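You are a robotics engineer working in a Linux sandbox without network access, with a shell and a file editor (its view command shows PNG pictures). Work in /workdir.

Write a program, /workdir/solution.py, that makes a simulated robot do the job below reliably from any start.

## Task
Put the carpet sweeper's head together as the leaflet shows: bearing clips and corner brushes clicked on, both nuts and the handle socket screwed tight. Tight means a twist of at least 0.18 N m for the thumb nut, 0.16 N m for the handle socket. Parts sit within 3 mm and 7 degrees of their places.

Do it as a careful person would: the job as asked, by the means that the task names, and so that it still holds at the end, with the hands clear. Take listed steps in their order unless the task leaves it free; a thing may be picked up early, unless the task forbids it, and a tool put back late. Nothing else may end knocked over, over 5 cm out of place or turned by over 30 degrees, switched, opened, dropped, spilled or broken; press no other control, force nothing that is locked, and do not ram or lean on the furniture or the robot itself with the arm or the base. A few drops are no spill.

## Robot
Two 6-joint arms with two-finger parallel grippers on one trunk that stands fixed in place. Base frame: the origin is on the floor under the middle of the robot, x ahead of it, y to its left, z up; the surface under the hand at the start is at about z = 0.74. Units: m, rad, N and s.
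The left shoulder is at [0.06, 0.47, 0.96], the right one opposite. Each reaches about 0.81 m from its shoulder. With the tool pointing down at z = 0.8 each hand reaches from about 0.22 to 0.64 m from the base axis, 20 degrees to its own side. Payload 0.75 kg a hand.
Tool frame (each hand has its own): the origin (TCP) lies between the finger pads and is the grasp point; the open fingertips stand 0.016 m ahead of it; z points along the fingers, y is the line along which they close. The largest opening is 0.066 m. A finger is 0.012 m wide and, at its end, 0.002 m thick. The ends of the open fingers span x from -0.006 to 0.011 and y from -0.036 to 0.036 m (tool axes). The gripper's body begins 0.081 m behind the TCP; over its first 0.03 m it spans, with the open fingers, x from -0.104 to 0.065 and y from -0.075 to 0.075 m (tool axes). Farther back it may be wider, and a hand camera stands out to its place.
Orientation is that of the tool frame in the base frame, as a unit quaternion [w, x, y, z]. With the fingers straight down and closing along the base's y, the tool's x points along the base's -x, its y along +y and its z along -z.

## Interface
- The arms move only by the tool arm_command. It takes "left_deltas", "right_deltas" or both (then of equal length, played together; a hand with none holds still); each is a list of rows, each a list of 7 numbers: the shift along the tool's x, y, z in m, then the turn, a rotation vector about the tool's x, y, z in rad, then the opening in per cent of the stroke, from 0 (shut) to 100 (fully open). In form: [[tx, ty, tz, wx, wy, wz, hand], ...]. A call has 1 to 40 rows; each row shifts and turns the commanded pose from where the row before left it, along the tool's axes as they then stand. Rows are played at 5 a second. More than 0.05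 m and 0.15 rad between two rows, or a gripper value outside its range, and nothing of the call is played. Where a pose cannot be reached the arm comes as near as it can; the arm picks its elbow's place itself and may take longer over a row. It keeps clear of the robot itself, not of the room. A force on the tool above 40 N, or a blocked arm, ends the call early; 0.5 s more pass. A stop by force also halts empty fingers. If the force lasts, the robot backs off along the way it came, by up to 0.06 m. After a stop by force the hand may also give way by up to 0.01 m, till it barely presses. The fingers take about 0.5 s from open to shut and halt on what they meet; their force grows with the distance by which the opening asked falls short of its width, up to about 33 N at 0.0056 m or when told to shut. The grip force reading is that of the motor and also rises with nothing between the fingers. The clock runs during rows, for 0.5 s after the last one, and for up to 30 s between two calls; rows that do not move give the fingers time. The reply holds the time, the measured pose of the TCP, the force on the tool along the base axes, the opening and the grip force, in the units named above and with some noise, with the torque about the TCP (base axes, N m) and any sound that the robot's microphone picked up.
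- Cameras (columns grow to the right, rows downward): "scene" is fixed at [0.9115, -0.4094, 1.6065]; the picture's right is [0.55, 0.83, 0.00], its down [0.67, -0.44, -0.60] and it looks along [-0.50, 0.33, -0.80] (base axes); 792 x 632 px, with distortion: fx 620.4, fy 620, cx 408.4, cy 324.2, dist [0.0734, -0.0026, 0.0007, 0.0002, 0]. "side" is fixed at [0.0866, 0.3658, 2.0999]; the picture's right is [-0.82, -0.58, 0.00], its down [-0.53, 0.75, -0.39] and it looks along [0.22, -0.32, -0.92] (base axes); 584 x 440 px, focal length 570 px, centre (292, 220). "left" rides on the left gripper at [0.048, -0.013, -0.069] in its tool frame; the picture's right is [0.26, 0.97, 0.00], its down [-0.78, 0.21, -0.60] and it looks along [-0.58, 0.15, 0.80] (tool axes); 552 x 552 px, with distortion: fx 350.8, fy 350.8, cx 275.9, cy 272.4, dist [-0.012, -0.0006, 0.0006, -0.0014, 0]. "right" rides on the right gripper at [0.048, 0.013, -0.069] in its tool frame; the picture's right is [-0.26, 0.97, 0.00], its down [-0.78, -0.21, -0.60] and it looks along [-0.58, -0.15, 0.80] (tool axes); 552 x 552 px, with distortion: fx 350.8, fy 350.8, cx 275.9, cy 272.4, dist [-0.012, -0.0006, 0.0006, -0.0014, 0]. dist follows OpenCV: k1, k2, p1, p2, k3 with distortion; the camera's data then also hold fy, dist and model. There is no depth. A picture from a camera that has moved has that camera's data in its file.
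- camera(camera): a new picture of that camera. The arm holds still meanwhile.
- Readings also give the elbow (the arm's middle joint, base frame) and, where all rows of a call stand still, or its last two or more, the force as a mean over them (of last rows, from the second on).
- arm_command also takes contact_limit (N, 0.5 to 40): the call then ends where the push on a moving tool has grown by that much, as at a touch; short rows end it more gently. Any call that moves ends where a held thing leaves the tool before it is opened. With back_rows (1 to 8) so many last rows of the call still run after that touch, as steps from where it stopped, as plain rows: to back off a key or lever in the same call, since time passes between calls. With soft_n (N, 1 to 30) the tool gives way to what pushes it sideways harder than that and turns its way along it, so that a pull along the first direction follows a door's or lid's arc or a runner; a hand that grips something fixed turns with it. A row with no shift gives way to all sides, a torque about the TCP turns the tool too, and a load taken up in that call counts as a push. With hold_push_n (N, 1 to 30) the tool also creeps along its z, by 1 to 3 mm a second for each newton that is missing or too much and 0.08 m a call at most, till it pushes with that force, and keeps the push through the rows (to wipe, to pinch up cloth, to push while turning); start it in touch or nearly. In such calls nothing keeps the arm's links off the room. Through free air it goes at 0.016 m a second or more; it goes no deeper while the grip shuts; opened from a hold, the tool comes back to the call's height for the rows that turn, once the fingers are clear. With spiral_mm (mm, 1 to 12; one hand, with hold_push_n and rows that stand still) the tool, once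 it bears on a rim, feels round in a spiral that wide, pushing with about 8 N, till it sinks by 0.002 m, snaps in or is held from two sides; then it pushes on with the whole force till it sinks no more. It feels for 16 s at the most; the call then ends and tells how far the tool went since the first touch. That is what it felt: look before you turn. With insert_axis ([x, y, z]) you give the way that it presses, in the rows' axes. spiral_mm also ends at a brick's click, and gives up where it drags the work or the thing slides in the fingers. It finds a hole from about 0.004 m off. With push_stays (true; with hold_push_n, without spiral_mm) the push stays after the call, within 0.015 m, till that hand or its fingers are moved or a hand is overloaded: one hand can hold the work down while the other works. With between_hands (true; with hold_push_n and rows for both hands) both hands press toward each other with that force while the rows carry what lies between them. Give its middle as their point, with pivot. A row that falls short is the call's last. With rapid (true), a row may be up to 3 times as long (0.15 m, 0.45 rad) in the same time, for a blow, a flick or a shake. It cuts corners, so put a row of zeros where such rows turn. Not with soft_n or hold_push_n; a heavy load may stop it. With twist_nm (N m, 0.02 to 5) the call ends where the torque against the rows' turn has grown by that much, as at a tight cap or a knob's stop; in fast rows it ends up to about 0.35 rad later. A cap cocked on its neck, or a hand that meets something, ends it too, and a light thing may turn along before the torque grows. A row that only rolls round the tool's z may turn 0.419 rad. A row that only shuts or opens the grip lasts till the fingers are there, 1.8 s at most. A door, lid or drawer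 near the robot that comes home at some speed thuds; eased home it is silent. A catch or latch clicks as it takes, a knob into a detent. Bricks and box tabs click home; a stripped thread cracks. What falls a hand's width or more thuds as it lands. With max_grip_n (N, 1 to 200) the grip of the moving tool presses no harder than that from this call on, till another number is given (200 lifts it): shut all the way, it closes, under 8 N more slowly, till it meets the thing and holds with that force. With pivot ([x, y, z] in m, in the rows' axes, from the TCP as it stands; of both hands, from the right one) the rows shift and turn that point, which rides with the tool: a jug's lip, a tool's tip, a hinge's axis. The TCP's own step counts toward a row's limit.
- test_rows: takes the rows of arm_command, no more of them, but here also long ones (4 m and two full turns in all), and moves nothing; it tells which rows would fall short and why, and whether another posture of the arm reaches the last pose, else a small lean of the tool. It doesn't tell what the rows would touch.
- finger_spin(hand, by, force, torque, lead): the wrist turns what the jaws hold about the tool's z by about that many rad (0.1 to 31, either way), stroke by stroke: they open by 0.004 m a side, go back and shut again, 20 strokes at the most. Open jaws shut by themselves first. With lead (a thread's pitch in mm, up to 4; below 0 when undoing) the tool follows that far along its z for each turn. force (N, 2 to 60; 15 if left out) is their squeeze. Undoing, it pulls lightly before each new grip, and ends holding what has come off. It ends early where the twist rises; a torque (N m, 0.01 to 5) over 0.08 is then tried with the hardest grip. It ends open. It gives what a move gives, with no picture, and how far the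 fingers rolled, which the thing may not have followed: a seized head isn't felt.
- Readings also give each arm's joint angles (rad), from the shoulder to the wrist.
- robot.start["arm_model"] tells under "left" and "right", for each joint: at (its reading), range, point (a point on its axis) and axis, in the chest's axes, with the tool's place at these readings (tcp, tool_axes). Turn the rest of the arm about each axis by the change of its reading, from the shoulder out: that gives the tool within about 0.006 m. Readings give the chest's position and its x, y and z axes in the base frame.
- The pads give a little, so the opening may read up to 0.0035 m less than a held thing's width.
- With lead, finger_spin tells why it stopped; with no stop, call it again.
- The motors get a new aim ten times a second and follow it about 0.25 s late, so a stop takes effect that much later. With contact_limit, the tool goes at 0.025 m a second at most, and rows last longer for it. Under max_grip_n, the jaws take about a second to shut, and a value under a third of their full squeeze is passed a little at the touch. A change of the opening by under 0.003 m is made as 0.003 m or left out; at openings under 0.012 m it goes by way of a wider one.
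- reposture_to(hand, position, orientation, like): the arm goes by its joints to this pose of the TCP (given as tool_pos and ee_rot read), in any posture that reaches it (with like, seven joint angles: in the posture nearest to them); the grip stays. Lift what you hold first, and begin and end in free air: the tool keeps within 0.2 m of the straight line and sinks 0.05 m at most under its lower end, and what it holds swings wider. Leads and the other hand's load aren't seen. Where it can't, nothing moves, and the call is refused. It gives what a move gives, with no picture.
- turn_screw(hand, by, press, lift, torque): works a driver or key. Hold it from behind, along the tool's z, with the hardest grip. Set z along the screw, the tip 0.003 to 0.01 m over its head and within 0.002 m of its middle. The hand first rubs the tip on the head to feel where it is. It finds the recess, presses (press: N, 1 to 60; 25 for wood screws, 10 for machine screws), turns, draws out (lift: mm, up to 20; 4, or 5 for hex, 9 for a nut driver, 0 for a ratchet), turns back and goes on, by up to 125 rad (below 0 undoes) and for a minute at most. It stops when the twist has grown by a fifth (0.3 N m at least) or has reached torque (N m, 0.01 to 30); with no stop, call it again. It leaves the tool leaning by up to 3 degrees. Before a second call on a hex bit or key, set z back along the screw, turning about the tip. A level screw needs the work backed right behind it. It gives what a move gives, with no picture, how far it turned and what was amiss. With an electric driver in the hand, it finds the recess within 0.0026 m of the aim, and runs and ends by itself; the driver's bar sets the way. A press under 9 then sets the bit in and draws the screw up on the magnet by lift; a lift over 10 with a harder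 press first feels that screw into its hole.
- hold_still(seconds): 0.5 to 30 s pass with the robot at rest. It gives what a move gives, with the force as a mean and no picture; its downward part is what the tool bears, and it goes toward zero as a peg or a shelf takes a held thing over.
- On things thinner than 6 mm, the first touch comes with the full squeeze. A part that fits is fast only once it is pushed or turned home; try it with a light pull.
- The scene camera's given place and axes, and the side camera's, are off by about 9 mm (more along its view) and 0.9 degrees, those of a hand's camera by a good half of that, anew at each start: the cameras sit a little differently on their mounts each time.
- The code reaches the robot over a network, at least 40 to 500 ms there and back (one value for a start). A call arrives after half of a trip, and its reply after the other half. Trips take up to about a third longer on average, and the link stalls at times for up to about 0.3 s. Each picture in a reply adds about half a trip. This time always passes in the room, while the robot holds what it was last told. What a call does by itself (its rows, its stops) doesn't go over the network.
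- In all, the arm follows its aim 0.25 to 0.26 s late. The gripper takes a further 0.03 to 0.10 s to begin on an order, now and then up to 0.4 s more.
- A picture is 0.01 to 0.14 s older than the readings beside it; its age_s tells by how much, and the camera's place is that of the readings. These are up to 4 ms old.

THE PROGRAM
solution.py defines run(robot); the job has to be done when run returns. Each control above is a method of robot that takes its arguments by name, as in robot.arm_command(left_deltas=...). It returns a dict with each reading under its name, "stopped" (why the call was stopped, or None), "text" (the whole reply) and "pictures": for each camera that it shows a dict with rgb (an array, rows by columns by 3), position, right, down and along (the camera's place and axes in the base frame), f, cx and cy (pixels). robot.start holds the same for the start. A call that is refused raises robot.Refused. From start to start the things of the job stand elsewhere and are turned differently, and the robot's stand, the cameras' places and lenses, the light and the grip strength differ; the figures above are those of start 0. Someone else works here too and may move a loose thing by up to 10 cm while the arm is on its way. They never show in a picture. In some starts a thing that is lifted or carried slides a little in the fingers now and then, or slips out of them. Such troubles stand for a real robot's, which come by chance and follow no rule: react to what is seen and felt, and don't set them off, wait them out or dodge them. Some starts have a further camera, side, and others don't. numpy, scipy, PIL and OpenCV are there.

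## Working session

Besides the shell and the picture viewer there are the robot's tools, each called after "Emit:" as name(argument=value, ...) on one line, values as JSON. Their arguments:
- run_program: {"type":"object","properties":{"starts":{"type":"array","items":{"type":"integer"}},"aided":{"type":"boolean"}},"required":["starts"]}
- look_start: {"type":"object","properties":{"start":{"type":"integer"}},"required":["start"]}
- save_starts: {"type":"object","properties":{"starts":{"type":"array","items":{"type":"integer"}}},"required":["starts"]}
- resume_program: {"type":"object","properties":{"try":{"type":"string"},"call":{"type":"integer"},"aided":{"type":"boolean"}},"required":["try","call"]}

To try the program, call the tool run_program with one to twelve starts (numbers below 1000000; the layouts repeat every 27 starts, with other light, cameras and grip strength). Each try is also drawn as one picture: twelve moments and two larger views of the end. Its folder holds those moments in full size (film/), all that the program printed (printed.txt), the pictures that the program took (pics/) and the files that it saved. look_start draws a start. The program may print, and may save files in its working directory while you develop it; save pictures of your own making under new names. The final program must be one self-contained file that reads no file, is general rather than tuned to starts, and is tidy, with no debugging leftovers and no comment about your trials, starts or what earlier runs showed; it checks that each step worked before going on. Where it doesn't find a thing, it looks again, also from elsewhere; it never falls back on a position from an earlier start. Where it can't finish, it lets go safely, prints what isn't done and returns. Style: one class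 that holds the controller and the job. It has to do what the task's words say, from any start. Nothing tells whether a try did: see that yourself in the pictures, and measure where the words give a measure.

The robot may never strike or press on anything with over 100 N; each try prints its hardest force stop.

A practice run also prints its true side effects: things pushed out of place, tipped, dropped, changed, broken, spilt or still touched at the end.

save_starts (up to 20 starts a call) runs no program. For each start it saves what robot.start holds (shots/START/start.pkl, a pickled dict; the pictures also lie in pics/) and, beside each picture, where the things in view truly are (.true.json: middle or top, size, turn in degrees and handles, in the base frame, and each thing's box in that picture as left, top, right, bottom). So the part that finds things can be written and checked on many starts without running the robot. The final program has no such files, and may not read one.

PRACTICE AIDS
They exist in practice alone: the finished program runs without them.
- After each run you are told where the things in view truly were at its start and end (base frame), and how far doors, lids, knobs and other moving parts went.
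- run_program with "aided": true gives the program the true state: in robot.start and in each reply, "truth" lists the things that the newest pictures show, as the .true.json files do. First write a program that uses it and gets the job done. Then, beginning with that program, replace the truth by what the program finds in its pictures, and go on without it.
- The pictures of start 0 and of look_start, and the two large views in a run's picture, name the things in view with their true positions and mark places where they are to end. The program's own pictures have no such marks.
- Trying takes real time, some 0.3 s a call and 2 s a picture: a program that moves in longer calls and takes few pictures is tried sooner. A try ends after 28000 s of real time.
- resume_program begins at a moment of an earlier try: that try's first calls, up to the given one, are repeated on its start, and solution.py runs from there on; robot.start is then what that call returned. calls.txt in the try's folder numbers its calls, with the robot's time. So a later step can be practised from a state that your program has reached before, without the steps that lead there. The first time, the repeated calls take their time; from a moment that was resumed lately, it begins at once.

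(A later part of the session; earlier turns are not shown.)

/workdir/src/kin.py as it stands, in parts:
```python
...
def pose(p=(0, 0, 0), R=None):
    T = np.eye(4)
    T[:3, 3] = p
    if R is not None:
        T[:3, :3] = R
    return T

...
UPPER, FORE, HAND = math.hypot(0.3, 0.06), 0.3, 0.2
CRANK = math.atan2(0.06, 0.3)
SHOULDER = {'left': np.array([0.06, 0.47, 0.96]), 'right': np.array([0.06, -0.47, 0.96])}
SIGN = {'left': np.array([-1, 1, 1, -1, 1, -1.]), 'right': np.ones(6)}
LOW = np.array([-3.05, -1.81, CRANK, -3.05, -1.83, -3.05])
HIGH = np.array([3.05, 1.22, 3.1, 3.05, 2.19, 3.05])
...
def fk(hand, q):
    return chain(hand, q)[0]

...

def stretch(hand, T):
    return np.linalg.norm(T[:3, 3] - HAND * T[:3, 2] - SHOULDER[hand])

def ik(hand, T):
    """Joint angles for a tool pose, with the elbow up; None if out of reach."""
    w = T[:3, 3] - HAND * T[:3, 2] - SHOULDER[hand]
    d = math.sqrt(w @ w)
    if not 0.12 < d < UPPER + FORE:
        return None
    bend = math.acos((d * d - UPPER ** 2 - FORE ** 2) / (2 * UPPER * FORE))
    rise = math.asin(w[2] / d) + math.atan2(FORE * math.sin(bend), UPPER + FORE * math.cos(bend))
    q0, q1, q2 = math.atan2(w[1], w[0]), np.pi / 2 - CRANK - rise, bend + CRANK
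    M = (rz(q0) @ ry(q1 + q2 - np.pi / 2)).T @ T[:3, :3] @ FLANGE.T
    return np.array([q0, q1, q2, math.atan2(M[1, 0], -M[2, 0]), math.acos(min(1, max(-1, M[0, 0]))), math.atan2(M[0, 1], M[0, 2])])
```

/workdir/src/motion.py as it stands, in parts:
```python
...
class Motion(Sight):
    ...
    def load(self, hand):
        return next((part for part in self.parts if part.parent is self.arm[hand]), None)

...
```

```bash
cd /workdir; cat src/sight.py src/motion.py
```

```text
from scipy.spatial.transform import Rotation
from belief import *
from vision import *
from models import *
from detect import *

HANDS = ('right', 'left')
LENS = {hand: pose([0.0478, s * 0.0128, -0.0692], rot(rotvec(np.array(
    [[-s * 0.2557, 0.9667, 0], [-0.776, -s * 0.205, -0.5966], [-0.5766, -s * 0.1535, 0.8025]]).T)))
    for hand, s in zip(HANDS, (1, -1))}


class Sight:
    def __init__(self, robot):
        self.robot, self.reply, self.belief = robot, robot.start, Belief()
        self.rng = np.random.default_rng(0)
        reset = self.belief.reset
        self.board = Body('board', np.eye(4), shape=SHAPES['board'])
        place = pose([-0.56, 0.025, -0.748])
        vague = spread([0.07, 0.07, 0.006], [0.003, 0.003, 0.05])
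        self.base = reset(Body('base', place), carried(place) @ vague @ carried(place).T)
        self.room = Body('room', np.eye(4), shape=SHAPES['room'])
        self.platform = Body('platform', np.eye(4), self.base, SHAPES['platform'])
        self.frame = reset(Body('frame', np.eye(4), shape=SHAPES['frame']), spread([7e-4, 7e-4, 2e-4], [0.001, 0.001, 0.005]))
        self.arm, self.lens, self.palm, self.fingers = {}, {}, {}, {}
        self.parts = [reset(Part(name), spread(0.1, 1)) for name, kind in KINDS.items() for _ in kind.seats]
        for hand in HANDS:
            arm = self.arm[hand] = reset(Arm(hand, self.base, ik(hand, self.measured(hand))), Arm.DOUBT)
            self.lens[hand] = reset(Body('lens', LENS[hand], arm), spread([0.0035, 0.0035, 0.006], 0.006))
            self.palm[hand] = Body('palm', np.eye(4), arm, SHAPES['palm'])
            self.fingers[hand] = [Body('finger', np.eye(4), arm, SHAPES[side]) for side in BOTH]
        self.take(robot.start)

    def measured(self, hand):
        return pose(self.reply[hand + '_tool_pos'], quat_matrix(self.reply[hand + '_ee_rot']))

    def take(self, reply):
        """Takes in the readings of a reply."""
        self.reply = reply
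        for hand in HANDS:
            self.belief.move(self.arm[hand], ik(hand, self.measured(hand)))
            for finger, side in zip(self.fingers[hand], BOTH):
                finger.local = pose([0, side * reply[hand + '_width'] / 2, 0])
        return reply

    def bodies(self):
        hands = [body for hand in HANDS for body in (*self.fingers[hand], self.palm[hand])]
        return [self.board, self.frame, *(part for part in self.parts if part.known), *hands, self.room, self.platform]

    def picture(self, hand):
        view = View(self.robot.camera(camera=hand)['pictures'][hand], self.lens[hand])
        self.belief.move(self.arm[hand], ik(hand, view.told @ inv(LENS[hand])))
        return view

    def align(self, view, body, least=0.3):
        """Corrects the belief by the body's edges, if enough of them are found; gives their share."""
        J = self.belief.jacobian(body, view.lens)
        before = J @ self.belief.P @ J.T + spread(1.5e-4, 0.001)
        step, after, support = view.fit(body, [b for b in self.bodies() if b is not body], before)
        if support is not None and support > least:
            self.belief.update(J, before, step, after)
        return support

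    def find_lens(self, view, hand):
        """Finds how the camera sits on its mount from the outline of the fingers."""
        shifts = np.mgrid[-12:12.1:1.5, -12:12.1:1.5, -18:18.1:3].reshape(3, -1).T / 1000
        grey, score = cv2.GaussianBlur(view.hue[..., 2], (0, 0), 1.5), 0
        for finger in self.fingers[hand]:
            edges = Edges(view, finger.shape, finger.T, self.fingers[hand], most=60)
            out = edges.normal * np.diff((edges.sides() != DARK) * 1.0, axis=0).T
            uv = view.pixels(edges.X - shifts[:, None])
            score += np.clip(sample(grey, uv + 4 * out) - sample(grey, uv - 4 * out), -0.2, 0.4).sum(1)
        J = self.belief.jacobian(view.lens, self.arm[hand])[:3]
        self.belief.measure(J, shifts[score.argmax()], np.diag([0.002, 0.002, 0.003]) ** 2)
        return all((self.align(view, finger) or 0) > 0.4 for finger in self.fingers[hand])

    def find_board(self, view, hand):
        """Finds the board by the colours of its mat and of the frame, wherever it may lie."""
        uv = view.grid(14)
        uv = uv[np.isinf(view.cast(self.fingers[hand], view.rays(uv))[0])]
        like = np.exp(likeness(sample(view.hue, uv)[:, None], np.arange(12)))
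        shares = np.full((3, 12), 0.02)
        shares[0, [TABLE, DARK, MAT]], shares[1, MAT], shares[2, [DARK, MAT]] = (0.6, 0.2, 0.003), 0.8, (0.7, 0.1)
        worth = np.log(like @ shares.T / like.sum(1, keepdims=True) + 0.01)
        J = self.belief.jacobian(self.board, view.lens)
        doubt = J @ self.belief.P @ J.T
        centre, width, rays, eye = np.zeros(6), 2 * doubt, view.rays(uv), view.T[:3, 3]
        for count in (1500, 600) + (300,) * 8:
            steps = self.rng.multivariate_normal(centre, width, count)
            R = Rotation.from_rotvec(steps[:, 3:]).as_matrix()
            d, e = rays @ R, (eye - steps[:, None, :3]) @ R
            mat, top = (np.abs(e[..., :2] + d[..., :2] * (z - e[..., 2:]) / np.minimum(d[..., 2:], -0.01) - [x, 0])
                        for x, z in ((-0.06, 0), (0, 0.025)))
            area = np.where((top < (0.098, 0.107)).all(2), 2, (mat < (0.18, 0.44)).all(2))
            score = worth[np.arange(len(uv)), area].sum(1) / 6 - ((steps @ np.linalg.inv(doubt)) * steps).sum(1) / 2
            best = steps[np.argsort(-score)[:40]]
            centre, width = best.mean(0), 1.3 * np.cov(best.T) + 0.1 * width
        self.belief.measure(J, centre, spread(0.006, 0.02))
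        return min(self.align(view, self.board) or 0, self.align(view, self.frame) or 0) > 0.35

    def see(self, hand):
        """Takes a picture and corrects the belief by all that it shows."""
        view = self.picture(hand)
        if self.reply[hand + '_width'] > 0.02:
            for finger in self.fingers[hand]:
                self.align(view, finger, 0.45)
        vague = np.trace(self.belief.doubt(view.lens)[3:, 3:]) > 0.02 ** 2
        support = self.align(view, self.board, 0.4)
        if vague and (support or 1) <= 0.4:
            self.find_board(view, hand)
        self.align(view, self.frame, 0.4)
        for part in sorted((part for part in self.parts if part.known), key=lambda part: -part.shape.radius):
            self.belief.loosen(part, spread(5e-5, 5e-4))
            part.support = self.align(view, part, 0.5)
        return view

    def choose(self, pool, lost):
        """Gives each lost part the best of the pool's poses that no other part takes up."""
        chosen = {}
        for grade, kind, T in sorted(pool, key=lambda entry: -entry[0]):
            part = next((part for part in lost if part.kind == kind and part not in chosen), None)
            body = Body(kind, T, shape=SHAPES[kind])
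            taken = [other for _, other in chosen.values()] + [other for other in self.parts if other.known]
            if part and grade > 0.75 and not any(body.overlaps(other) for other in taken):
                chosen[part] = grade, body
        return chosen

    def stock(self, view, pool, lost, anywhere):
        """Adds to the pool where the view may show the lost parts, the large ones first."""
        def wanted(P):
            P = apply(inv(self.room.T), P)
            return (P[..., 0] > -0.3) & (P[..., 0] < (0.4 if anywhere else 0.14)) & (P[..., 1] > -0.66) & (P[..., 1] < (0.66 if anywhere else 0.48))

        for large in (True, False):
            kinds = {part.kind for part in lost if (part.shape.radius > 0.04 or part.kind == 'wheel') == large}
            if kinds:
                found = [body for _, body in self.choose(pool, lost).values() if body.kind not in kinds and not large]
                search = Search(view, self.bodies() + found)
                for kind in sorted(kinds):
                    graded = [search.grade(kind, T) for T in KINDS[kind].cradles if view.shows(view.project(T[:3, 3]))]
                    pool += [(grade + 0.3, kind, T) for grade, T in graded if grade > 0.7]
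                    if anywhere or not KINDS[kind].cradles:
                        pool += [(grade, kind, T) for grade, T in search.find(kind, wanted)]
from sight import *

OPEN = 0.066


def lag(hand, q, way):
    """How far ahead of its reading each soft joint has to be aimed while it turns the given way."""
    load = loads(hand, q)
    friction = np.array([2, 8, 5.5, 2, 2, 2.8]) + np.abs(load) * [0, 1.9, 0, 5, 7, 0]
    return (way * friction - load * [0, 3.55, 2, 9, 6, 0]) / 1000


def between(A, B, share):
    return pose(A[:3, 3] + share * (B[:3, 3] - A[:3, 3]), A[:3, :3] @ rot(share * gap(A, B)[3:]))


def raised(T, height):
    return pose([0, 0, height]) @ T


def eased(count):
    """Shares of a way, row by row, that begin and end gently."""
    speed = np.minimum(np.minimum(np.arange(1, count + 1) / 2, (np.arange(count, 0, -1) / 3.5) ** 1.5), 1)
    return np.cumsum(speed) / speed.sum()


class Motion(Sight):
    def __init__(self, robot):
        super().__init__(robot)
        self.aim, self.goal, self.way, self.trim = {}, {}, {}, {}
        self.tied = False
        self.opening = {hand: self.reply[hand + '_width'] for hand in HANDS}

    def anchor(self, hand):
        """Gives the arm an aim that is known exactly, and at which it stays where it is."""
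        q = self.arm[hand].q
        aim = q + lag(hand, q, 0)
        T = fk(hand, aim)
        turn = np.roll(Rotation.from_matrix(T[:3, :3]).as_quat(), 1)
        self.take(self.robot.reposture_to(hand=hand, position=T[:3, 3].tolist(), orientation=turn.tolist()))
        self.aim[hand], self.goal[hand], self.way[hand], self.trim[hand] = aim, q, np.zeros(6), np.zeros(6)

    def send(self, aims, **options):
        """Plays rows of joint aims, split up where they are too long. True if nothing stopped them."""
        steps, last = [], {hand: self.aim[hand] for hand in aims}
        for row in zip(*aims.values()):
            row = dict(zip(aims, row))
            sizes = [np.linalg.norm(gap(fk(hand, last[hand]), fk(hand, row[hand])).reshape(2, 3), axis=1) for hand in aims]
            count = int(np.max(np.array(sizes) / [0.047, 0.14])) + 1
            steps += [{hand: last[hand] + (row[hand] - last[hand]) * (i + 1) / count for hand in aims} for i in range(count)]
            last = row
        for first in range(0, len(steps), 40):
            rows = {hand + '_deltas': [] for hand in aims}
            for step in steps[first:first + 40]:
                for hand, q in step.items():
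                    row = gap(fk(hand, self.aim[hand]), fk(hand, q)).tolist()
                    rows[hand + '_deltas'].append(row + [min(100.0, 100 * self.opening[hand] / OPEN)])
                    self.aim[hand] = q
            reply = self.take(self.robot.arm_command(**rows, **options))
            if reply['stopped'] or 'now the measured' in reply['text']:
                for hand in aims:
                    self.anchor(hand)
                return False
        return True

    def standing(self, hand):
        """The joint readings, but for the small wobble of the tool about its point."""
        return ik(hand, pose(self.measured(hand)[:3, 3], fk(hand, self.goal[hand])[:3, :3]))

    def drive(self, paths, learn=0.6, **options):
        """Takes the joints' readings along paths, aiming ahead by what they lag."""
        aims = {}
        for hand, path in paths.items():
            q, aims[hand] = self.standing(hand), []
            for goal in path:
                self.trim[hand] *= math.exp(-np.linalg.norm(goal - q) / 0.3)
                self.way[hand] += (np.sign(goal - q) - self.way[hand]) * (1 - np.exp(-np.abs(goal - q) / 0.001))
                aims[hand].append(goal + lag(hand, goal, self.way[hand]) + self.trim[hand])
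                q = self.goal[hand] = goal
        if not self.send(aims, **options):
            return False
        for hand, path in paths.items():
            self.trim[hand] += learn * np.clip(path[-1] - self.standing(hand), -0.01, 0.01)
        return True

    def line(self, hand, T, step=0.02):
        """Joint path along a straight line to T."""
        start, end = fk(hand, self.standing(hand)), fk(hand, self.arm[hand].angles(T))
        size = np.linalg.norm(gap(start, end).reshape(2, 3), axis=1) / [step, 6 * step]
        count = int(size.max() + min(2.5, 1.5 * size.max())) + 1
        return [ik(hand, between(start, end, share)) for share in eased(count)]

    def load(self, hand):
        return next((part for part in self.parts if part.parent is self.arm[hand]), None)

    def clearance(self, hand, T, opening, obstacles, most=0.02, load=None):
        """How near to the obstacles the hand and its load would be at T."""
        moving = [Body('', T @ pose([0, side * opening / 2, 0]), shape=SHAPES[side]) for side in BOTH]
        moving += [Body('', T @ body.local, shape=body.shape) for body in (self.palm[hand], load) if body]
        return min(a.apart(b, most) for a in moving for b in obstacles)

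    def around(self, hand):
        """All that the hand could run into."""
        return [body for body in self.bodies() if body.parent is not self.arm[hand]]

    def reaches(self, hand, q, most=0.588):
        return q is not None and np.all((q > LOW + 0.1) & (q < HIGH - 0.1)) and q[4] > 0.2 and stretch(hand, fk(hand, q)) < most

    def route(self, hand, goal):
        """A joint path to the goal that goes up, across and down, as low as is safe; None if there is none."""
        arm, start, load = self.arm[hand], self.standing(hand), self.load(hand)
        obstacles, level = self.around(hand), inv(self.base.T)[2, 3]

        def above(q, height):
            T = fk(hand, q)
            T = raised(T, max(0, level + height - T[2, 3]))
            wrist = T[:3, 3] - HAND * T[:3, 2] - SHOULDER[hand]
            T[:2, 3] -= unit(wrist[:2]) * max(0, math.hypot(*wrist[:2]) - math.sqrt(max(0.595 ** 2 - wrist[2] ** 2, 0)))
            return ik(hand, T)

        def room(q):
            return self.clearance(hand, self.base.T @ fk(hand, arm.bent(q)), self.opening[hand], obstacles, load=load)

        near = min(room(start), room(goal), 0.02) - 0.003
        for height in (0, 0.08, 0.11, 0.14, 0.18, 0.23, 0.29):
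            corners = start, above(start, height), above(goal, height), goal
            if any(q is None for q in corners):
                continue
            path = np.vstack([np.linspace(a, b, int(np.abs(b - a).max() / 0.03) + 2)[1:] for a, b in zip(corners, corners[1:])])
            path = np.vstack([start, path])
            poses = [fk(hand, q) for q in path]
            sizes = np.array([np.linalg.norm(gap(a, b).reshape(2, 3), axis=1) for a, b in zip(poses, poses[1:])])
            time = np.concatenate([[0], np.cumsum((sizes / [0.036, 0.125]).max(1) + 1e-6)])
            path = np.column_stack([np.interp(eased(int(time[-1]) + 3) * time[-1], time, joint) for joint in path.T])
            ends = np.array([min(math.dist(fk(hand, q)[:2, 3], T[:2, 3]) for T in (poses[0], poses[-1])) for q in path])
            if all(room(path[i]) >= min(near + 0.5 * ends[i], 0.02) for i in self.rng.permutation(len(path))):
                return path

    def travel(self, hand, goal):
        """Moves through free air to joint readings, with the other arm out of the way."""
        other = HANDS[hand == 'right']
        if abs(self.measured(other)[1, 3] - fk(hand, goal)[1, 3]) < 0.4 and not self.tied:
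            self.park(other)
        path = self.route(hand, goal)
        return path is not None and self.drive({hand: path}, learn=0.3)

    def park(self, hand):
        side = 1 if hand == 'left' else -1
        goal = ik(hand, pose([0.36, side * 0.47, 0.99], ry(np.pi)))
        if np.abs(goal - self.arm[hand].q).max() > 0.1:
            path = self.route(hand, goal)
            return path is not None and self.drive({hand: path}, learn=0.3)

    def viewpoint(self, hand, point, distance, along):
        """Joint readings from which the hand's camera sees a point from about this far along this line, and their cost."""
        arm, options, obstacles = self.arm[hand], [], self.around(hand)
        for _ in range(1200):
            line = unit(along + self.rng.normal(size=3) * self.rng.choice([0.03, 0.15, 0.4]))
            far = distance * math.exp(self.rng.normal(0.05, 0.15))
            across = unit(np.cross(line, self.rng.normal(size=3)))
            T = pose(point - line * far, np.column_stack([across, np.cross(line, across), line]) @ rx(-0.2)) @ inv(self.lens[hand].local)
            if T[2, 2] < -0.35 and stretch(hand, inv(self.base.T) @ T) < 0.58:
                q = arm.angles(T)
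                if self.reaches(hand, q):
                    cost = 6 * (1 - line @ along) + 3 * math.log(far / distance) ** 2 + 0.06 * np.linalg.norm(q - arm.q)
                    options.append((cost + 0.2 * (1 + T[2, 2]), q, T))
        for cost, q, T in sorted(options, key=lambda option: option[0])[:60]:
            if self.clearance(hand, T, OPEN, [b for b in obstacles if b.parent not in self.arm.values()], 0.03) >= 0.03:
                return cost, q
        return np.inf, None
```

```bash
cd /workdir; cat solution.py; cat src/devlog.py; for f in tools/replay.py tools/draw.py tools/t_inv.py tools/t_det.py tools/sim.py; do echo "#### $f"; cat $f; done; ls runs
```

```text
import sys,pickle,json,glob; sys.path[:0]=['/workdir/src']
from motion import *
from devlog import *
import os
DOWN=np.array([0,0,-1.])
NAME={'bearing clip':'clip','corner brush':'brush','thumb nut':'nut','fluff pan':'pan','sweeper hood':'hood','handle yoke':'yoke'}
def run(robot):
    robot=Recorder(robot); j=Motion(robot); truth={}
    def note():
        for t in robot.log[-1]['r'].get('truth',[]): truth[(t['name'],*t['centre'])]=t
    try:
        for h in HANDS: j.anchor(h)
        for h in HANDS:
            v=j.picture(h); note(); j.find_lens(v,h); j.find_board(v,h)
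        for h,y in (('right',-.19),('right',-.46),('left',.06),('left',.33)):
            c,q=j.viewpoint(h,np.array([-.09,y,0]),.33,DOWN); ok=j.travel(h,q); robot.tag=('survey',y); j.see(h); note()
            if not ok: print('travel',h,y,c,j.reply['text'][-200:])
        o=np.round((inv(j.base.T)[:3,3]-[.56,-.025,.748])/.05)*.05+[.56,-.025,.748]
        T=[(NAME[t['name']],np.array(t['centre'])-o) for t in truth.values() if t['name'] in NAME]
        T=[t for t in T if t[0] in('clip','brush','nut')]
        for k,p in sorted(T,key=lambda t:-t[1][1]):
            al=unit([*j.rng.normal(size=2)*.3,-1]); c,q,h=min(((*j.viewpoint(h,p,.17,al),h) for h in HANDS),key=lambda x:x[0])
            if q is None: print('no view',k,p); continue
            ok=j.travel(h,q); robot.tag=('close',k,p); j.see(h)
            if not ok: print('travel',h,k,c,j.reply['text'][-200:])
    finally: robot.save()
"""Development only: records calls and replies, so that they can be replayed offline."""
import pickle, cv2, numpy as np
class Recorder:
    def __init__(s,robot): s.robot=robot; s.start=robot.start; s.Refused=robot.Refused; s.log=[]; s.tag=None
    def __getattr__(s,name):
        def call(**kw):
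            r=getattr(s.robot,name)(**kw); s.log.append(dict(name=name,kw=kw,r=r,tag=s.tag)); return r
        return call
    def save(s): pickle.dump((s.start,s.log),open('log.pkl','wb'))
#### tools/replay.py
import sys,pickle,time; sys.path[:0]=['/workdir/tools','/workdir/src']
from sight import *
from draw import *
np.set_printoptions(precision=3,suppress=True,linewidth=170)
class R:
    def __init__(s,st): s.start=st; s.next=st
    def camera(s,camera): return s.next
def begin(start,cls=Sight):
    j=cls(R(pickle.load(open(f'shots/{start}/start.pkl','rb'))))
    for h in HANDS:
        v=j.picture(h); j.find_lens(v,h); j.find_board(v,h)
    return j
#### tools/draw.py
from vision import *
def overlay(view,bodies,others=None,s=2,crop=None,gamma=0.65):
    im=cv2.resize(((view.rgb[:,:,::-1]/255.)**gamma*255).astype(np.uint8),None,fx=s,fy=s,interpolation=cv2.INTER_CUBIC)
    for b in bodies:
        e=Edges(view,b.shape,b.T,[o for o in (bodies if others is None else others) if o is not b],most=1500)
        if not e.count: continue
        e.search(3); e.settle(np.zeros((1,6)),np.zeros(6),np.eye(6)*1e16,1)
        for (u,v),k in zip(e.uv,e.found): cv2.circle(im,(int((u+.5)*s*16-8),int((v+.5)*s*16-8)),12,(0,255,0) if k>.4 else (255,0,255),-1,cv2.LINE_AA,4)
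    if crop is not None: im=im[max(0,int(crop[1]*s)):int(crop[3]*s),max(0,int(crop[0]*s)):int(crop[2]*s)]
    return im
def mosaic(ims,ncol,out,labels=None):
    H=max(i.shape[0] for i in ims); W=max(i.shape[1] for i in ims)
    n=-(-len(ims)//ncol); M=np.zeros((n*H,ncol*W,3),np.uint8)
    for k,i in enumerate(ims):
        i=i.copy()
        if labels: cv2.putText(i,str(labels[k]),(5,18),0,0.55,(0,255,255),2)
        M[k//ncol*H:k//ncol*H+i.shape[0],k%ncol*W:k%ncol*W+i.shape[1]]=i
    cv2.imwrite(out,M)
#### tools/t_inv.py
from replay import *
from t_det import truth,off,NAME
ims=[];lab=[]
for s in map(int,sys.argv[1:]):
    start,log=pickle.load(open(f'runs/015_start{s}/log.pkl','rb')); j=Sight(R(start)); pool=[]; n=0; t=time.time(); V=[]; tr=truth(s)
    for e in log:
        if e['name']!='camera': j.take(e['r']); continue
        j.robot.next=e['r']; h=e['kw']['camera']; n+=1
        if n<=2: v=j.picture(h); j.find_lens(v,h); j.find_board(v,h)
        elif n<=6:
            v=j.see(h); j.stock(v,pool,j.parts,False); v.lens=Body('l',v.T); V.append(v)
    C=j.choose(pool,j.parts); line=f'{s} t{time.time()-t:.0f} '
    for p in j.parts:
        if p not in C: line+=f' {p.kind} MISSING'; continue
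        g,b=C[p]; d=[np.linalg.norm(np.array(x['centre'])-off(s)-b.T[:3,3])*1e3 for x in tr if x['name']==NAME[p.kind]]
        line+=f' {p.kind[:2]} {g:.2f}/{min(d,default=-1):.0f}'
        if p.kind in('nut','socket','brush','clip'):
            v=min(V,key=lambda v:np.abs(v.project(b.T[:3,3])-[276,240]).max()); u=v.project(b.T[:3,3]); r=p.shape.radius*1250
            try: ims.append(cv2.resize(overlay(v,[b],[],s=80/r,crop=(u[0]-r,u[1]-r,u[0]+r,u[1]+r)),(160,160))); lab.append(f'{s} {p.kind} {g:.2f}')
            except Exception: pass
    print(line)
mosaic(ims,7,'v/a.png',lab)
#### tools/t_det.py
from replay import *
from detect import *
import json
def truth(s):
    out={}
    for c in('scene','left','right','side'):
        try: L=json.load(open(f'shots/{s}/pics/000_{c}.true.json'))['things']
        except FileNotFoundError: continue
        for t in L: out[(t['name'],*t['centre'])]=t
    return list(out.values())
def off(s):
    s%=27
    return np.array([.56+.05*(s in(2,4,7,13,17,19,21,24))-.05*(s in(3,9,25)), -.025+.05*(s in(1,3,4,7,9,10,15,21,22))-.05*(s in(6,8,11)),.748])
NAME={'clip':'bearing clip','brush':'corner brush','nut':'thumb nut','pan':'fluff pan','hood':'sweeper hood','yoke':'handle yoke','comb':'brush comb','wheel':'sweeper wheel','roller':'brush roller','socket':'-'}
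if __name__=='__main__':
  ims=[];lab=[]
  for s in map(int,sys.argv[2:]):
    j=begin(s); tr=truth(s)
    j.parts=[Body(k,pose(np.array(p)/1000),shape=SHAPES[k]) for k,p in [('roller',(60,-310,25)),('comb',(-145,160,22.7)),('comb',(-205,160,22.7))]+[('wheel',(-30.5,-220-58*i,25)) for i in range(4)]]
    for h in HANDS:
        v=j.picture(h); t=time.time(); S=Search(v,j.bodies()); t1=time.time()-t
        for k in sys.argv[1].split(','):
            t=time.time(); F=S.find(k,lambda P:(P[...,0]>-.3)&(P[...,0]<.14)&(P[...,1]<.46)&(P[...,1]>-.62))
            for g,T,sup,area in F:
                d=[(np.linalg.norm(np.array(x['centre'])-off(s)-T[:3,3])*1e3,x['yaw'],x['tilt']) for x in tr if x['name']==NAME[k]]; d=min(d) if d else (999,0,0)
                print(s,h[0],k,'g %.2f sup %.2f area %d'%(g,sup,area),(T[:3,3]*1e3).round(0),'tilt %.0f'%np.degrees(np.arccos(T[2,2])),'d %.0f'%d[0],d[2],'t %.1f %.1f'%(t1,time.time()-t))
                u=v.project(T[:3,3]); r=max(22,np.sqrt(area)*.9)
                if g>.5: ims.append(cv2.resize(overlay(v,[Body(k,T,shape=SHAPES[k])],j.bodies(),s=90/r,crop=(u[0]-r,u[1]-r,u[0]+r,u[1]+r)),(180,180))); lab.append(f'{s}{h[0]} {k} {g:.2f}')
  mosaic(ims[:54],9,'v/a.png',lab)
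#### tools/sim.py
"""A kinematic stand-in for the robot, to catch plain bugs."""
import sys,pickle; sys.path[:0]=['/workdir/src','/workdir']
from motion import *
class Fake:
    class Refused(Exception): pass
    def __init__(s,n):
        s.start=pickle.load(open(f'/workdir/shots/{n}/start.pkl','rb')); s.r={k:v for k,v in s.start.items() if k!='pictures'}; s.T={h:pose(s.r[h+'_tool_pos'],quat_matrix(s.r[h+'_ee_rot'])) for h in HANDS}; s.first=set()
    def out(s):
        for h,T in s.T.items():
            q=ik(h,T); M=fk(h,q-lag(h,q,0)); s.r[h+'_tool_pos']=M[:3,3]; s.r[h+'_ee_rot']=np.roll(Rotation.from_matrix(M[:3,:3]).as_quat(),1)
        return dict(s.r)
    def reposture_to(s,hand,position,orientation): s.T[hand]=pose(position,quat_matrix(orientation)); return s.out()
    def arm_command(s,**kw):
        for h in HANDS:
            for r in kw.get(h+'_deltas',[]):
                assert np.linalg.norm(r[:3])<=.05 and np.linalg.norm(r[3:6])<=.15
                s.T[h]=s.T[h]@step_of(np.array(r[:6])); s.r[h+'_width']=r[6]*.00066; s.r['time']+=.2
        return s.out()
    def camera(s,camera):
        p=dict(s.start['pictures'][camera])
        if camera in s.first:
            M=pose(s.r[camera+'_tool_pos'],quat_matrix(s.r[camera+'_ee_rot']))@LENS[camera]; p.update(position=M[:3,3],right=M[:3,0],down=M[:3,1],along=M[:3,2],rgb=p['rgb']*0+90)
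        s.first.add(camera); import json
        return {'pictures':{camera:p},'truth':json.load(open('/workdir/shots/0/pics/000_scene.true.json'))['things']}
if __name__=='__main__':
    import solution,time,os; os.chdir('/tmp'); t=time.time(); f=Fake(0); Sight.find_board_=Sight.find_board
    solution.run(f); print(f.r['time'],time.time()-t)
003_start0
004_start0
005_start3
006_start3
007_start3
008_start3
009_start3
010_start3
010_start4
011_start5
011_start8
012_start3
012_start5
012_start8
013_start5
014_start5
015_start0
015_start1
015_start13
015_start2
015_start20
015_start5
015_start6
015_start8
```

View /workdir/start0/pics/000_scene.png

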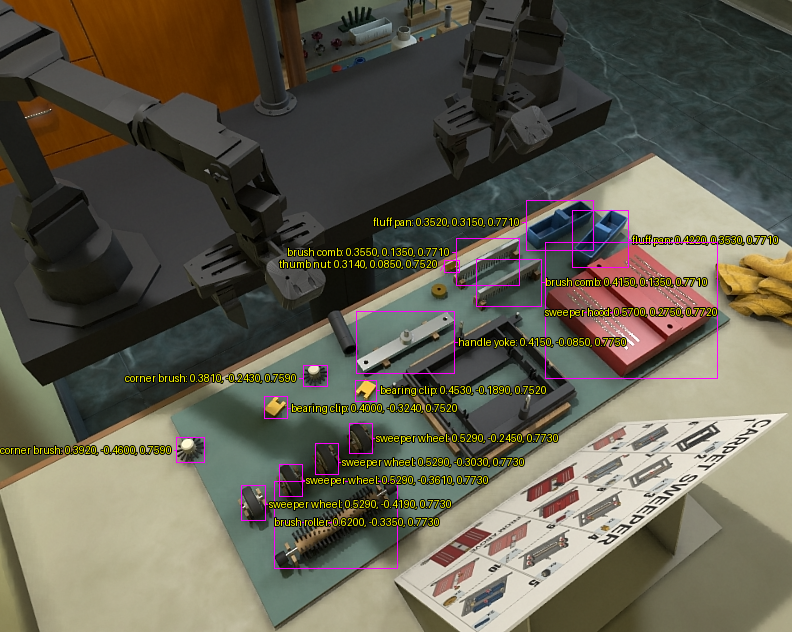

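```bash
cd /workdir; cat src/dev.py; cat runs/015_start0/calls.txt | head -30; ls runs/015_start0 runs/015_start0/pics | head -60; cat shots/0/pics/000_scene.true.json | head -c 3000
```

```text
import pickle, time
import numpy as np
from kin import *
np.set_printoptions(precision=4,suppress=True,linewidth=170)
CAM={'left':pose([0.0478,-0.0128,-0.0692],np.array([[0.2557,0.9667,0],[-0.776,0.205,-0.5966],[-0.5766,0.1535,0.8025]]).T),
     'right':pose([0.0478,0.0128,-0.0692],np.array([[-0.2557,0.9667,0],[-0.776,-0.205,-0.5966],[-0.5766,-0.1535,0.8025]]).T)}
for h in CAM: CAM[h][:3,:3]=rot(rotvec(CAM[h][:3,:3]))
HULL=np.array([[x,y,z] for x in(-0.104,0.065) for y in(-.075,.075) for z in(-.081,-.13)]+[[0,.036,.016],[0,-.036,.016]])
def tool(p,tilt,head,roll=0):
    "tool leaning by tilt toward heading; roll 0: camera underneath"
    return pose(p,rz(head)@ry(np.pi-tilt)@rz(roll))
def reachable(h,T,m=0.598):
    q=ik(h,T)
    return q is not None and stretch(h,T)<m and np.all(q>LOW+.05) and np.all(q<HIGH-.05) and q[4]>0.15
def look_pose(h,target,dirn,dist,zmin=0.85):
    best=None; rng=np.random.default_rng(0); target=np.array(target); dirn=unit(dirn)
    for i in range(6000):
        a=unit(dirn+rng.normal(size=3)*rng.choice([.05,.2,.5])); d=dist*np.exp(rng.normal()*.2)
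        r=rng.uniform(-np.pi,np.pi)
        x=unit(np.cross(a,[.01,.02,1])); R=np.array([x,np.cross(a,x),a]).T@rz(r)@rx(-0.25)
        T=pose(target-a*d,R)@inv(CAM[h])
        if apply(T,HULL)[:,2].min()<zmin or not reachable(h,T): continue
        q=ik(h,T)
        c=(1-a@dirn)*8+np.log(d/dist)**2*4+0.01*q[5]**2+0.02*q[3]**2
        if best is None or c<best[0]: best=(c,T)
    return best[1]
class Dev:
    def __init__(s,robot):
        s.robot=robot; s.r=robot.start; s.log=[]; s.g={}
        s.cmd={h:s.meas(h) for h in('left','right')}
        for h in s.cmd: s.g[h]=min(100,s.r[h+'_width']/0.066*100)
    def meas(s,h): return pose(s.r[h+'_tool_pos'],quat_matrix(s.r[h+'_ee_rot']))
    def qm(s,h): return np.delete(s.r[h+'_joint angles'],2)*SIGN[h]
    def rows(s,h,Ts,g):
        rows=[];C=s.cmd[h]
        for T in Ts:
            D=inv(C)@T; rows.append([float(x) for x in [*D[:3,3],*rotvec(D[:3,:3]),g]]); C=T
        return rows
    def play(s,h,Ts,g=None,quiet=False,**kw):
        if g is not None: s.g[h]=g
        for i in range(0,len(Ts),40):
            rows=s.rows(h,Ts[i:i+40],s.g[h])
            s.r=s.robot.arm_command(**{h+'_deltas':rows},**kw); s.cmd[h]=Ts[i:i+40][-1]
            s.log.append(dict(kind='move',h=h,cmd=s.cmd[h],r={k:v for k,v in s.r.items() if k!='pictures'}))
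            if 'now the measured' in s.r['text']:
                for k in s.cmd: s.cmd[k]=s.meas(k)
            if s.r['stopped']: break
        M=s.meas(h)
        if not quiet: print(h,'t',s.r['time'],'at',M[:3,3],'err',(M[:3,3]-s.cmd[h][:3,3])*1e3,np.degrees(rotvec(M[:3,:3]@s.cmd[h][:3,:3].T)).round(2),'F',s.r[h+'_force'],'w',s.r[h+'_width'],s.r['stopped'] or '',s.extra())
        return s.r
    def extra(s):
        std=('time','left_','right_','chest','left joints','right joints')
        return [l for l in s.r['text'].split('\n') if not l.startswith(std)]
    def joint(s,h,T,g=None,**kw):
        q0=ik(h,s.cmd[h]); q1=ik(h,T); n=1
        while True:
            Ts=[fk(h,q0+(q1-q0)*(i+1)/n) for i in range(n)]
            r=np.array(s.rows(h,Ts,0))
            if np.linalg.norm(r[:,:3],axis=1).max()<0.04 and np.linalg.norm(r[:,3:6],axis=1).max()<0.14: break
            n+=1
        return s.play(h,Ts+[Ts[-1]],g,**kw)
    def line(s,h,T,g=None,step=0.02,hold=1,**kw):
        A=s.cmd[h]; w=rotvec(A[:3,:3].T@T[:3,:3]); d=T[:3,3]-A[:3,3]
        n=int(max(np.linalg.norm(d)/step,np.linalg.norm(w)/0.12))+1
        Ts=[pose(A[:3,3]+d*(i+1)/n,A[:3,:3]@rot(w*(i+1)/n)) for i in range(n)]
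        return s.play(h,Ts+[T]*hold,g,**kw)
    def pic(s,c,tag=''):
        r=s.robot.camera(camera=c); p=r['pictures'][c]
        s.log.append(dict(kind='pic',c=c,tag=tag,pic=p,r={k:v for k,v in s.r.items() if k!='pictures'},truth=r.get('truth')))
        return p
    def save(s): pickle.dump(s.log,open('log.pkl','wb'))
1 0.9 s reposture_to
2 1.7 s reposture_to
3 1.9 s camera
4 3.0 s camera
5 7.6 s arm_command
6 9.8 s arm_command
7 10.0 s camera
8 13.2 s arm_command
9 13.4 s camera
10 17.5 s arm_command
11 17.6 s camera
12 20.8 s arm_command
13 21.0 s camera
14 24.7 s arm_command
15 24.8 s camera
16 29.5 s arm_command
17 32.7 s arm_command
18 32.9 s camera
19 36.4 s arm_command
20 36.6 s camera
21 41.9 s arm_command
22 42.1 s camera
23 47.3 s arm_command
24 47.5 s camera
runs/015_start0:
calls.txt
film
film.png
log.pkl
pics
printed.txt
solution.py

runs/015_start0/pics:
000_left.json
000_left.png
000_right.json
000_right.png
000_scene.json
000_scene.png
000_side.json
000_side.png
003_right.json
003_right.png
004_left.json
004_left.png
008_right.json
008_right.png
011_right.json
011_right.png
013_left.json
013_left.png
016_left.json
016_left.png
018_left.json
018_left.png
022_right.json
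022_right.png
025_right.json
025_right.png
028_right.json
028_right.png
031_right.json
031_right.png
{"time_s": 0.0, "things": [{"name": "brush roller", "centre": [0.62, -0.335, 0.773], "size": [0.041, 0.041, 0.184], "yaw": 0.0, "tilt": 90, "foot_top_z": [0.749, 0.797], "box": [274, 481, 397, 568]}, {"name": "sweeper wheel", "centre": [0.529, -0.245, 0.773], "size": [0.046, 0.046, 0.029], "yaw": 0.0, "tilt": 90, "foot_top_z": [0.746, 0.8], "box": [349, 423, 372, 453]}, {"name": "sweeper wheel", "centre": [0.529, -0.303, 0.773], "size": [0.046, 0.046, 0.029], "yaw": 0.0, "tilt": 90, "foot_top_z": [0.746, 0.8], "box": [315, 443, 338, 474]}, {"name": "fluff pan", "centre": [0.422, 0.353, 0.771], "size": [0.137, 0.038, 0.046], "yaw": -74.0, "tilt": 0, "foot_top_z": [0.748, 0.794], "box": [572, 210, 628, 267]}, {"name": "brush comb", "centre": [0.415, 0.135, 0.771], "size": [0.138, 0.007, 0.04], "yaw": -90.0, "tilt": 0, "foot_top_z": [0.751, 0.791], "box": [476, 259, 541, 306]}, {"name": "sweeper wheel", "centre": [0.529, -0.361, 0.773], "size": [0.046, 0.046, 0.029], "yaw": 0.0, "tilt": 90, "foot_top_z": [0.746, 0.8], "box": [279, 464, 302, 496]}, {"name": "sweeper wheel", "centre": [0.529, -0.419, 0.773], "size": [0.046, 0.046, 0.029], "yaw": 0.0, "tilt": 90, "foot_top_z": [0.746, 0.8], "box": [241, 485, 265, 520]}, {"name": "fluff pan", "centre": [0.352, 0.315, 0.771], "size": [0.137, 0.038, 0.046], "yaw": -90.0, "tilt": 0, "foot_top_z": [0.748, 0.794], "box": [526, 200, 593, 250]}, {"name": "brush comb", "centre": [0.355, 0.135, 0.771], "size": [0.138, 0.007, 0.04], "yaw": -90.0, "tilt": 0, "foot_top_z": [0.751, 0.791], "box": [456, 238, 519, 285]}, {"name": "sweeper hood", "centre": [0.57, 0.275, 0.772], "size": [0.209, 0.185, 0.049], "yaw": -90.0, "tilt": 0, "foot_top_z":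 [0.748, 0.797], "box": [545, 242, 717, 378]}, {"name": "handle yoke", "centre": [0.415, -0.085, 0.775], "size": [0.024, 0.184, 0.034], "yaw": 0.0, "tilt": 0, "foot_top_z": [0.758, 0.792], "box": [356, 311, 454, 373]}, {"name": "bearing clip", "centre": [0.4, -0.324, 0.752], "size": [0.009, 0.022, 0.028], "yaw": -68.0, "tilt": 90, "foot_top_z": [0.748, 0.757], "box": [264, 396, 287, 418]}, {"name": "corner brush", "centre": [0.381, -0.243, 0.759], "size": [0.038, 0.038, 0.022], "yaw": -104.0, "tilt": 0, "foot_top_z": [0.748, 0.77], "box": [303, 365, 327, 386]}, {"name": "thumb nut", "centre": [0.314, 0.085, 0.752], "size": [0.027, 0.026, 0.014], "yaw": 154.0, "tilt": 50, "foot_top_z": [0.734, 0.769], "box": [444, 260, 459, 272]}, {"name": "bearing clip", "centre": [0.453, -0.189, 0.752], "size": [0.009, 0.022, 0.028], "yaw": 113.0, "tilt": 90, "foot_top_z": [0.748, 0.757], "box": [355, 380, 376, 401]}, {"name": "corner brush", "centre": [0.392, -0.46, 0.759], "size": [0.038, 0.038, 0.022], "yaw": 90.0, "tilt": 0, "foot_top_z": [0.748, 0.77], "box": [176, 437, 204, 462]}]}
```

```bash
cd /workdir; df -h . | tail -1; du -sh runs
python - <<'E'
import re
s=open('src/kin.py').read()
i=s.index('def stretch(')
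s=s[:i]+'''def stretch(hand, T):
    return np.linalg.norm(T[..., :3, 3] - HAND * T[..., :3, 2] - SHOULDER[hand], axis=-1)

def ik(hand, T):
    """Joint angles for tool poses, with the elbow up; NaN where they are out of reach."""
    w, d = T[..., :3, 3] - HAND * T[..., :3, 2] - SHOULDER[hand], stretch(hand, T)
    d = np.where((d > 0.12) & (d < UPPER + FORE), d, np.nan)
    bend = np.arccos((d * d - UPPER ** 2 - FORE ** 2) / (2 * UPPER * FORE))
    rise = np.arcsin(w[..., 2] / d) + np.arctan2(FORE * np.sin(bend), UPPER + FORE * np.cos(bend))
    turn, dip = np.arctan2(w[..., 1], w[..., 0]), bend - rise
    ahead = np.stack([np.cos(turn) * np.cos(dip), np.sin(turn) * np.cos(dip), -np.sin(dip)], -1)
    left = np.stack([-np.sin(turn), np.cos(turn), 0 * turn], -1)
    M = np.stack([ahead, left, np.cross(ahead, left)], -2) @ T[..., :3, :3]
    return np.stack([turn, np.pi / 2 - CRANK - rise, bend + CRANK, np.arctan2(M[..., 1, 2], -M[..., 2, 2]),
                     np.arccos(np.clip(M[..., 0, 2], -1, 1)), np.arctan2(M[..., 0, 1], -M[..., 0, 0])], -1)

def reaches(hand, T, margin=0.0):
    """Whether the arm gets to tool poses, well within its joints' ranges and short of being stretched."""
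    q, room = ik(hand, T), 0.1 + 20 * margin
    return np.all((q > LOW + room) & (q < HIGH - room), axis=-1) & (q[..., 4] > 0.1 + room) & (stretch(hand, T) < 0.594 - margin)
'''
s=s.replace("SIGN = {'left': np.array([-1, 1, 1, -1, 1, -1.]), 'right': np.ones(6)}\n","")
open('src/kin.py','w').write(s)
E
cd src; python - <<'E'
from kin import *
rng=np.random.default_rng(0)
for i in range(5):
    q=rng.uniform([-1,-1,.5,-2,.3,-3],[1,1,2,2,2,3]); print(np.abs(ik('left',fk('left',q))-q).max(), reaches('left',fk('left',q)))
print(ik('left',pose([2,0,0])), reaches('left',pose([2,0,0])))
E
cd ..; python - <<'E'
import pickle
start,log=pickle.load(open('runs/015_start0/log.pkl','rb'))
print(log[4]['r']['text']); print(log[4]['r'].keys()); print(log[2]['r'].keys(), log[2]['r']['pictures']['right'].keys())
E
grep -h -i "stopped\|ended\|short" -r runs/0{08,09,10,11,12}*/printed.txt | cut -c1-400 | sed 's/.*\] w//' | sort | uniq | head -12
```

```text
/dev/vda        252G  2.2G   79G   3% /
491M	runs
3.141592653589794 False
2.220446049250313e-16 False
3.141592653589795 True
6.661338147750939e-16 False
2.220446049250313e-16 True
[-0.23768839         nan         nan         nan         nan         nan] False
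time: 7.6
left_tool_pos: [0.3613, 0.4702, 0.9915]
left_ee_rot: [0.0, 0.001, 1.0, 0.0]
left_force: [10.0, -0.5, 1.7]
left_moment: [0.02, 0.23, 0.03]
left_width: 0.066
left_gripper_force: 0.0
left_joint angles: [-0.002, -0.161, 0.0, 1.983, 0.0, 1.321, -0.003]
left_elbow: [0.0712, 0.4702, 1.2663]
right_tool_pos: [0.4387, -0.3022, 1.0314]
right_ee_rot: [-0.004, -0.001, 1.0, -0.001]
right_force: [2.5, 1.3, 0.0]
right_moment: [-0.02, 0.06, 0.0]
right_width: 0.066
right_gripper_force: 0.1
right_joint angles: [0.415, 0.194, 0.0, 1.415, 0.003, 1.541, 0.414]
right_elbow: [0.1661, -0.423, 1.2429]
left joints allow a turn about the tool's z of: [2.967, -2.967]
chest position: [-0.0001, -0.0, 0.9599]
chest axes: [[1.0, 0.0, 0.0], [0.0, 1.0, 0.0], [0.0, 0.0, 1.0]]
dict_keys(['stopped', 'text', 'time', 'left_tool_pos', 'left_ee_rot', 'left_force', 'left_moment', 'left_width', 'left_gripper_force', 'left_joint angles', 'left_elbow', 'right_tool_pos', 'right_ee_rot', 'right_force', 'right_moment', 'right_width', 'right_gripper_force', 'right_joint angles', 'right_elbow', "left joints allow a turn about the tool's z of", 'chest position', 'chest axes', 'truth', 'pictures'])
dict_keys(['stopped', 'text', 'taken', 'truth', 'pictures']) dict_keys(['position', 'right', 'down', 'along', 'f', 'cx', 'cy', 'fy', 'dist', 'model', 'age_s', 'rgb'])
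 0.0259 stopped in row 6 (right hand): the force on the tool passed its limit at 45 N (the readings are from after the stop); the commanded pose is now the measured one ['stops so far: 1, the hardest at 45 N', 'stopped in row 6 (right hand): the force on the tool passed its limit at 45 N (the readings are from a
0.19 0.0 -1.57 right hand would fall short: row 1 (row 1: joint 6 at its end (1 is at the shoulder); short by 0.084 m and 0.454 rad; no clear posture reaches the last pose from here)
0.19 0.0 -1.57 right hand would fall short: row 1 (row 1: joint 6 at its end (1 is at the shoulder); short by 0.089 m and 0.471 rad; no clear posture reaches the last pose from here)
0.19 0.0 0 right hand would fall short: row 1 (row 1: joint 6 at its end (1 is at the shoulder); short by 0.181 m and 2.199 rad; no clear posture reaches the last pose from here; it
0.19 0.0 1.57 right hand would fall short: row 1 (row 1: the arm would meet the robot's body; short by 0.056 m and 0.471 rad; no clear posture reaches the last pose from here)
0.19 0.2 -1.57 right hand would fall short: row 1 (row 1: joint 6 at its end (1 is at the shoulder); short by 0.119 m and 0.628 rad; no clear posture reaches the last pose from here)
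0.19 0.2 -1.57 right hand would fall short: row 1 (row 1: joint 6 at its end (1 is at the shoulder); short by 0.121 m and 0.628 rad; no clear posture reaches the last pose from here)
0.19 0.2 0 right hand would fall short: row 1 (row 1: joint 6 at its end (1 is at the shoulder); short by 0.186 m and 2.251 rad; no clear posture reaches the last pose from here; it
0.19 0.2 0 right hand would fall short: row 1 (row 1: joint 6 at its end (1 is at the shoulder); short by 0.187 m and 2.251 rad; no clear posture reaches the last pose from here; it
0.19 0.2 1.57 right hand would fall short: row 1 (row 1: the arm would meet the robot's body; short by 0.057 m and 0.471 rad; no clear posture reaches the last pose from here)
0.19 0.3 -1.57 right hand would fall short: row 1 (row 1: joint 6 at its end (1 is at the shoulder); short by 0.167 m and 0.716 rad; no clear posture reaches the last pose from here)
0.19 0.3 -1.57 right hand would fall short: row 1 (row 1: joint 6 at its end (1 is at the shoulder); short by 0.168 m and 0.716 rad; no clear posture reaches the last pose from here)
```

```bash
cd /workdir/src; python - <<'E'
from kin import *
rng=np.random.default_rng(0)
e=[]
for i in range(200):
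    q=rng.uniform([-1,-1,.5,-2,.3,-3],[1,1,2,2,2,3]); T=fk('left',q); e.append(np.abs(fk('left',ik('left',T))-T).max())
print(max(e))
E
cd ..; grep -h -v "joint 6" runs/0{08,09,10,11,12}*/printed.txt | grep -E "^0\.[0-9]+ " | awk '{print $1,$2,$3,($0~/body/?"BODY":($0~/short/?"short":"ok"))}' | paste -sd'|' | cut -c1-2500; cat shots/0/pics/000_scene.json; python tools/t_inv.py 2>&1 | tail -3
```

```text
1.27675647831893e-14
0.19 0.0 1.57 BODY|0.19 0.2 1.57 BODY|0.19 0.3 1.57 BODY|0.19 0.36 1.57 BODY|0.19 0.42 1.57 BODY|0.19 0.5 1.57 BODY|0.19 0.58 1.57 BODY|0.21 0.0 1.57 BODY|0.21 0.2 1.57 BODY|0.21 0.3 1.57 BODY|0.21 0.36 1.57 BODY|0.21 0.42 1.57 BODY|0.21 0.5 1.57 BODY|0.21 0.58 1.57 BODY|0.23 0.0 1.57 BODY|0.23 0.2 1.57 BODY|0.23 0.3 1.57 BODY|0.23 0.36 1.57 BODY|0.23 0.42 1.57 BODY|0.23 0.5 1.57 BODY|0.23 0.58 1.57 BODY|0.26 0.0 1.57 ok|0.26 0.2 1.57 ok|0.26 0.3 1.57 ok|0.26 0.36 1.57 ok|0.26 0.42 1.57 ok|0.26 0.5 1.57 ok|0.26 0.58 1.57 ok|0.19 0.0 1.57 BODY|0.19 0.2 1.57 BODY|0.19 0.3 1.57 BODY|0.19 0.36 1.57 BODY|0.19 0.42 1.57 BODY|0.19 0.5 1.57 BODY|0.19 0.58 1.57 BODY|0.21 0.0 1.57 BODY|0.21 0.2 1.57 BODY|0.21 0.3 1.57 BODY|0.21 0.36 1.57 BODY|0.21 0.42 1.57 BODY|0.21 0.5 1.57 BODY|0.21 0.58 1.57 BODY|0.23 0.0 1.57 BODY|0.23 0.2 1.57 BODY|0.23 0.3 1.57 BODY|0.23 0.36 1.57 BODY|0.23 0.42 1.57 BODY|0.23 0.5 1.57 BODY|0.23 0.58 1.57 BODY|0.26 0.0 1.57 ok|0.26 0.2 1.57 ok|0.26 0.3 1.57 ok|0.26 0.36 1.57 ok|0.26 0.42 1.57 ok|0.26 0.5 1.57 ok|0.26 0.58 1.57 ok
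{"position": [0.9115, -0.4094, 1.6065], "right": [0.5512, 0.8344, 0.0], "down": [0.67, -0.4426, -0.5961], "along": [-0.4973, 0.3285, -0.8029], "f": 620.4, "cx": 408.4, "cy": 324.2, "fy": 620.0, "dist": [0.0734, -0.0026, 0.0007, 0.0002, 0], "model": "radial", "age_s": 0.047}  File "/workdir/tools/draw.py", line 12, in mosaic
    H=max(i.shape[0] for i in ims); W=max(i.shape[1] for i in ims)
ValueError: max() iterable argument is empty
```

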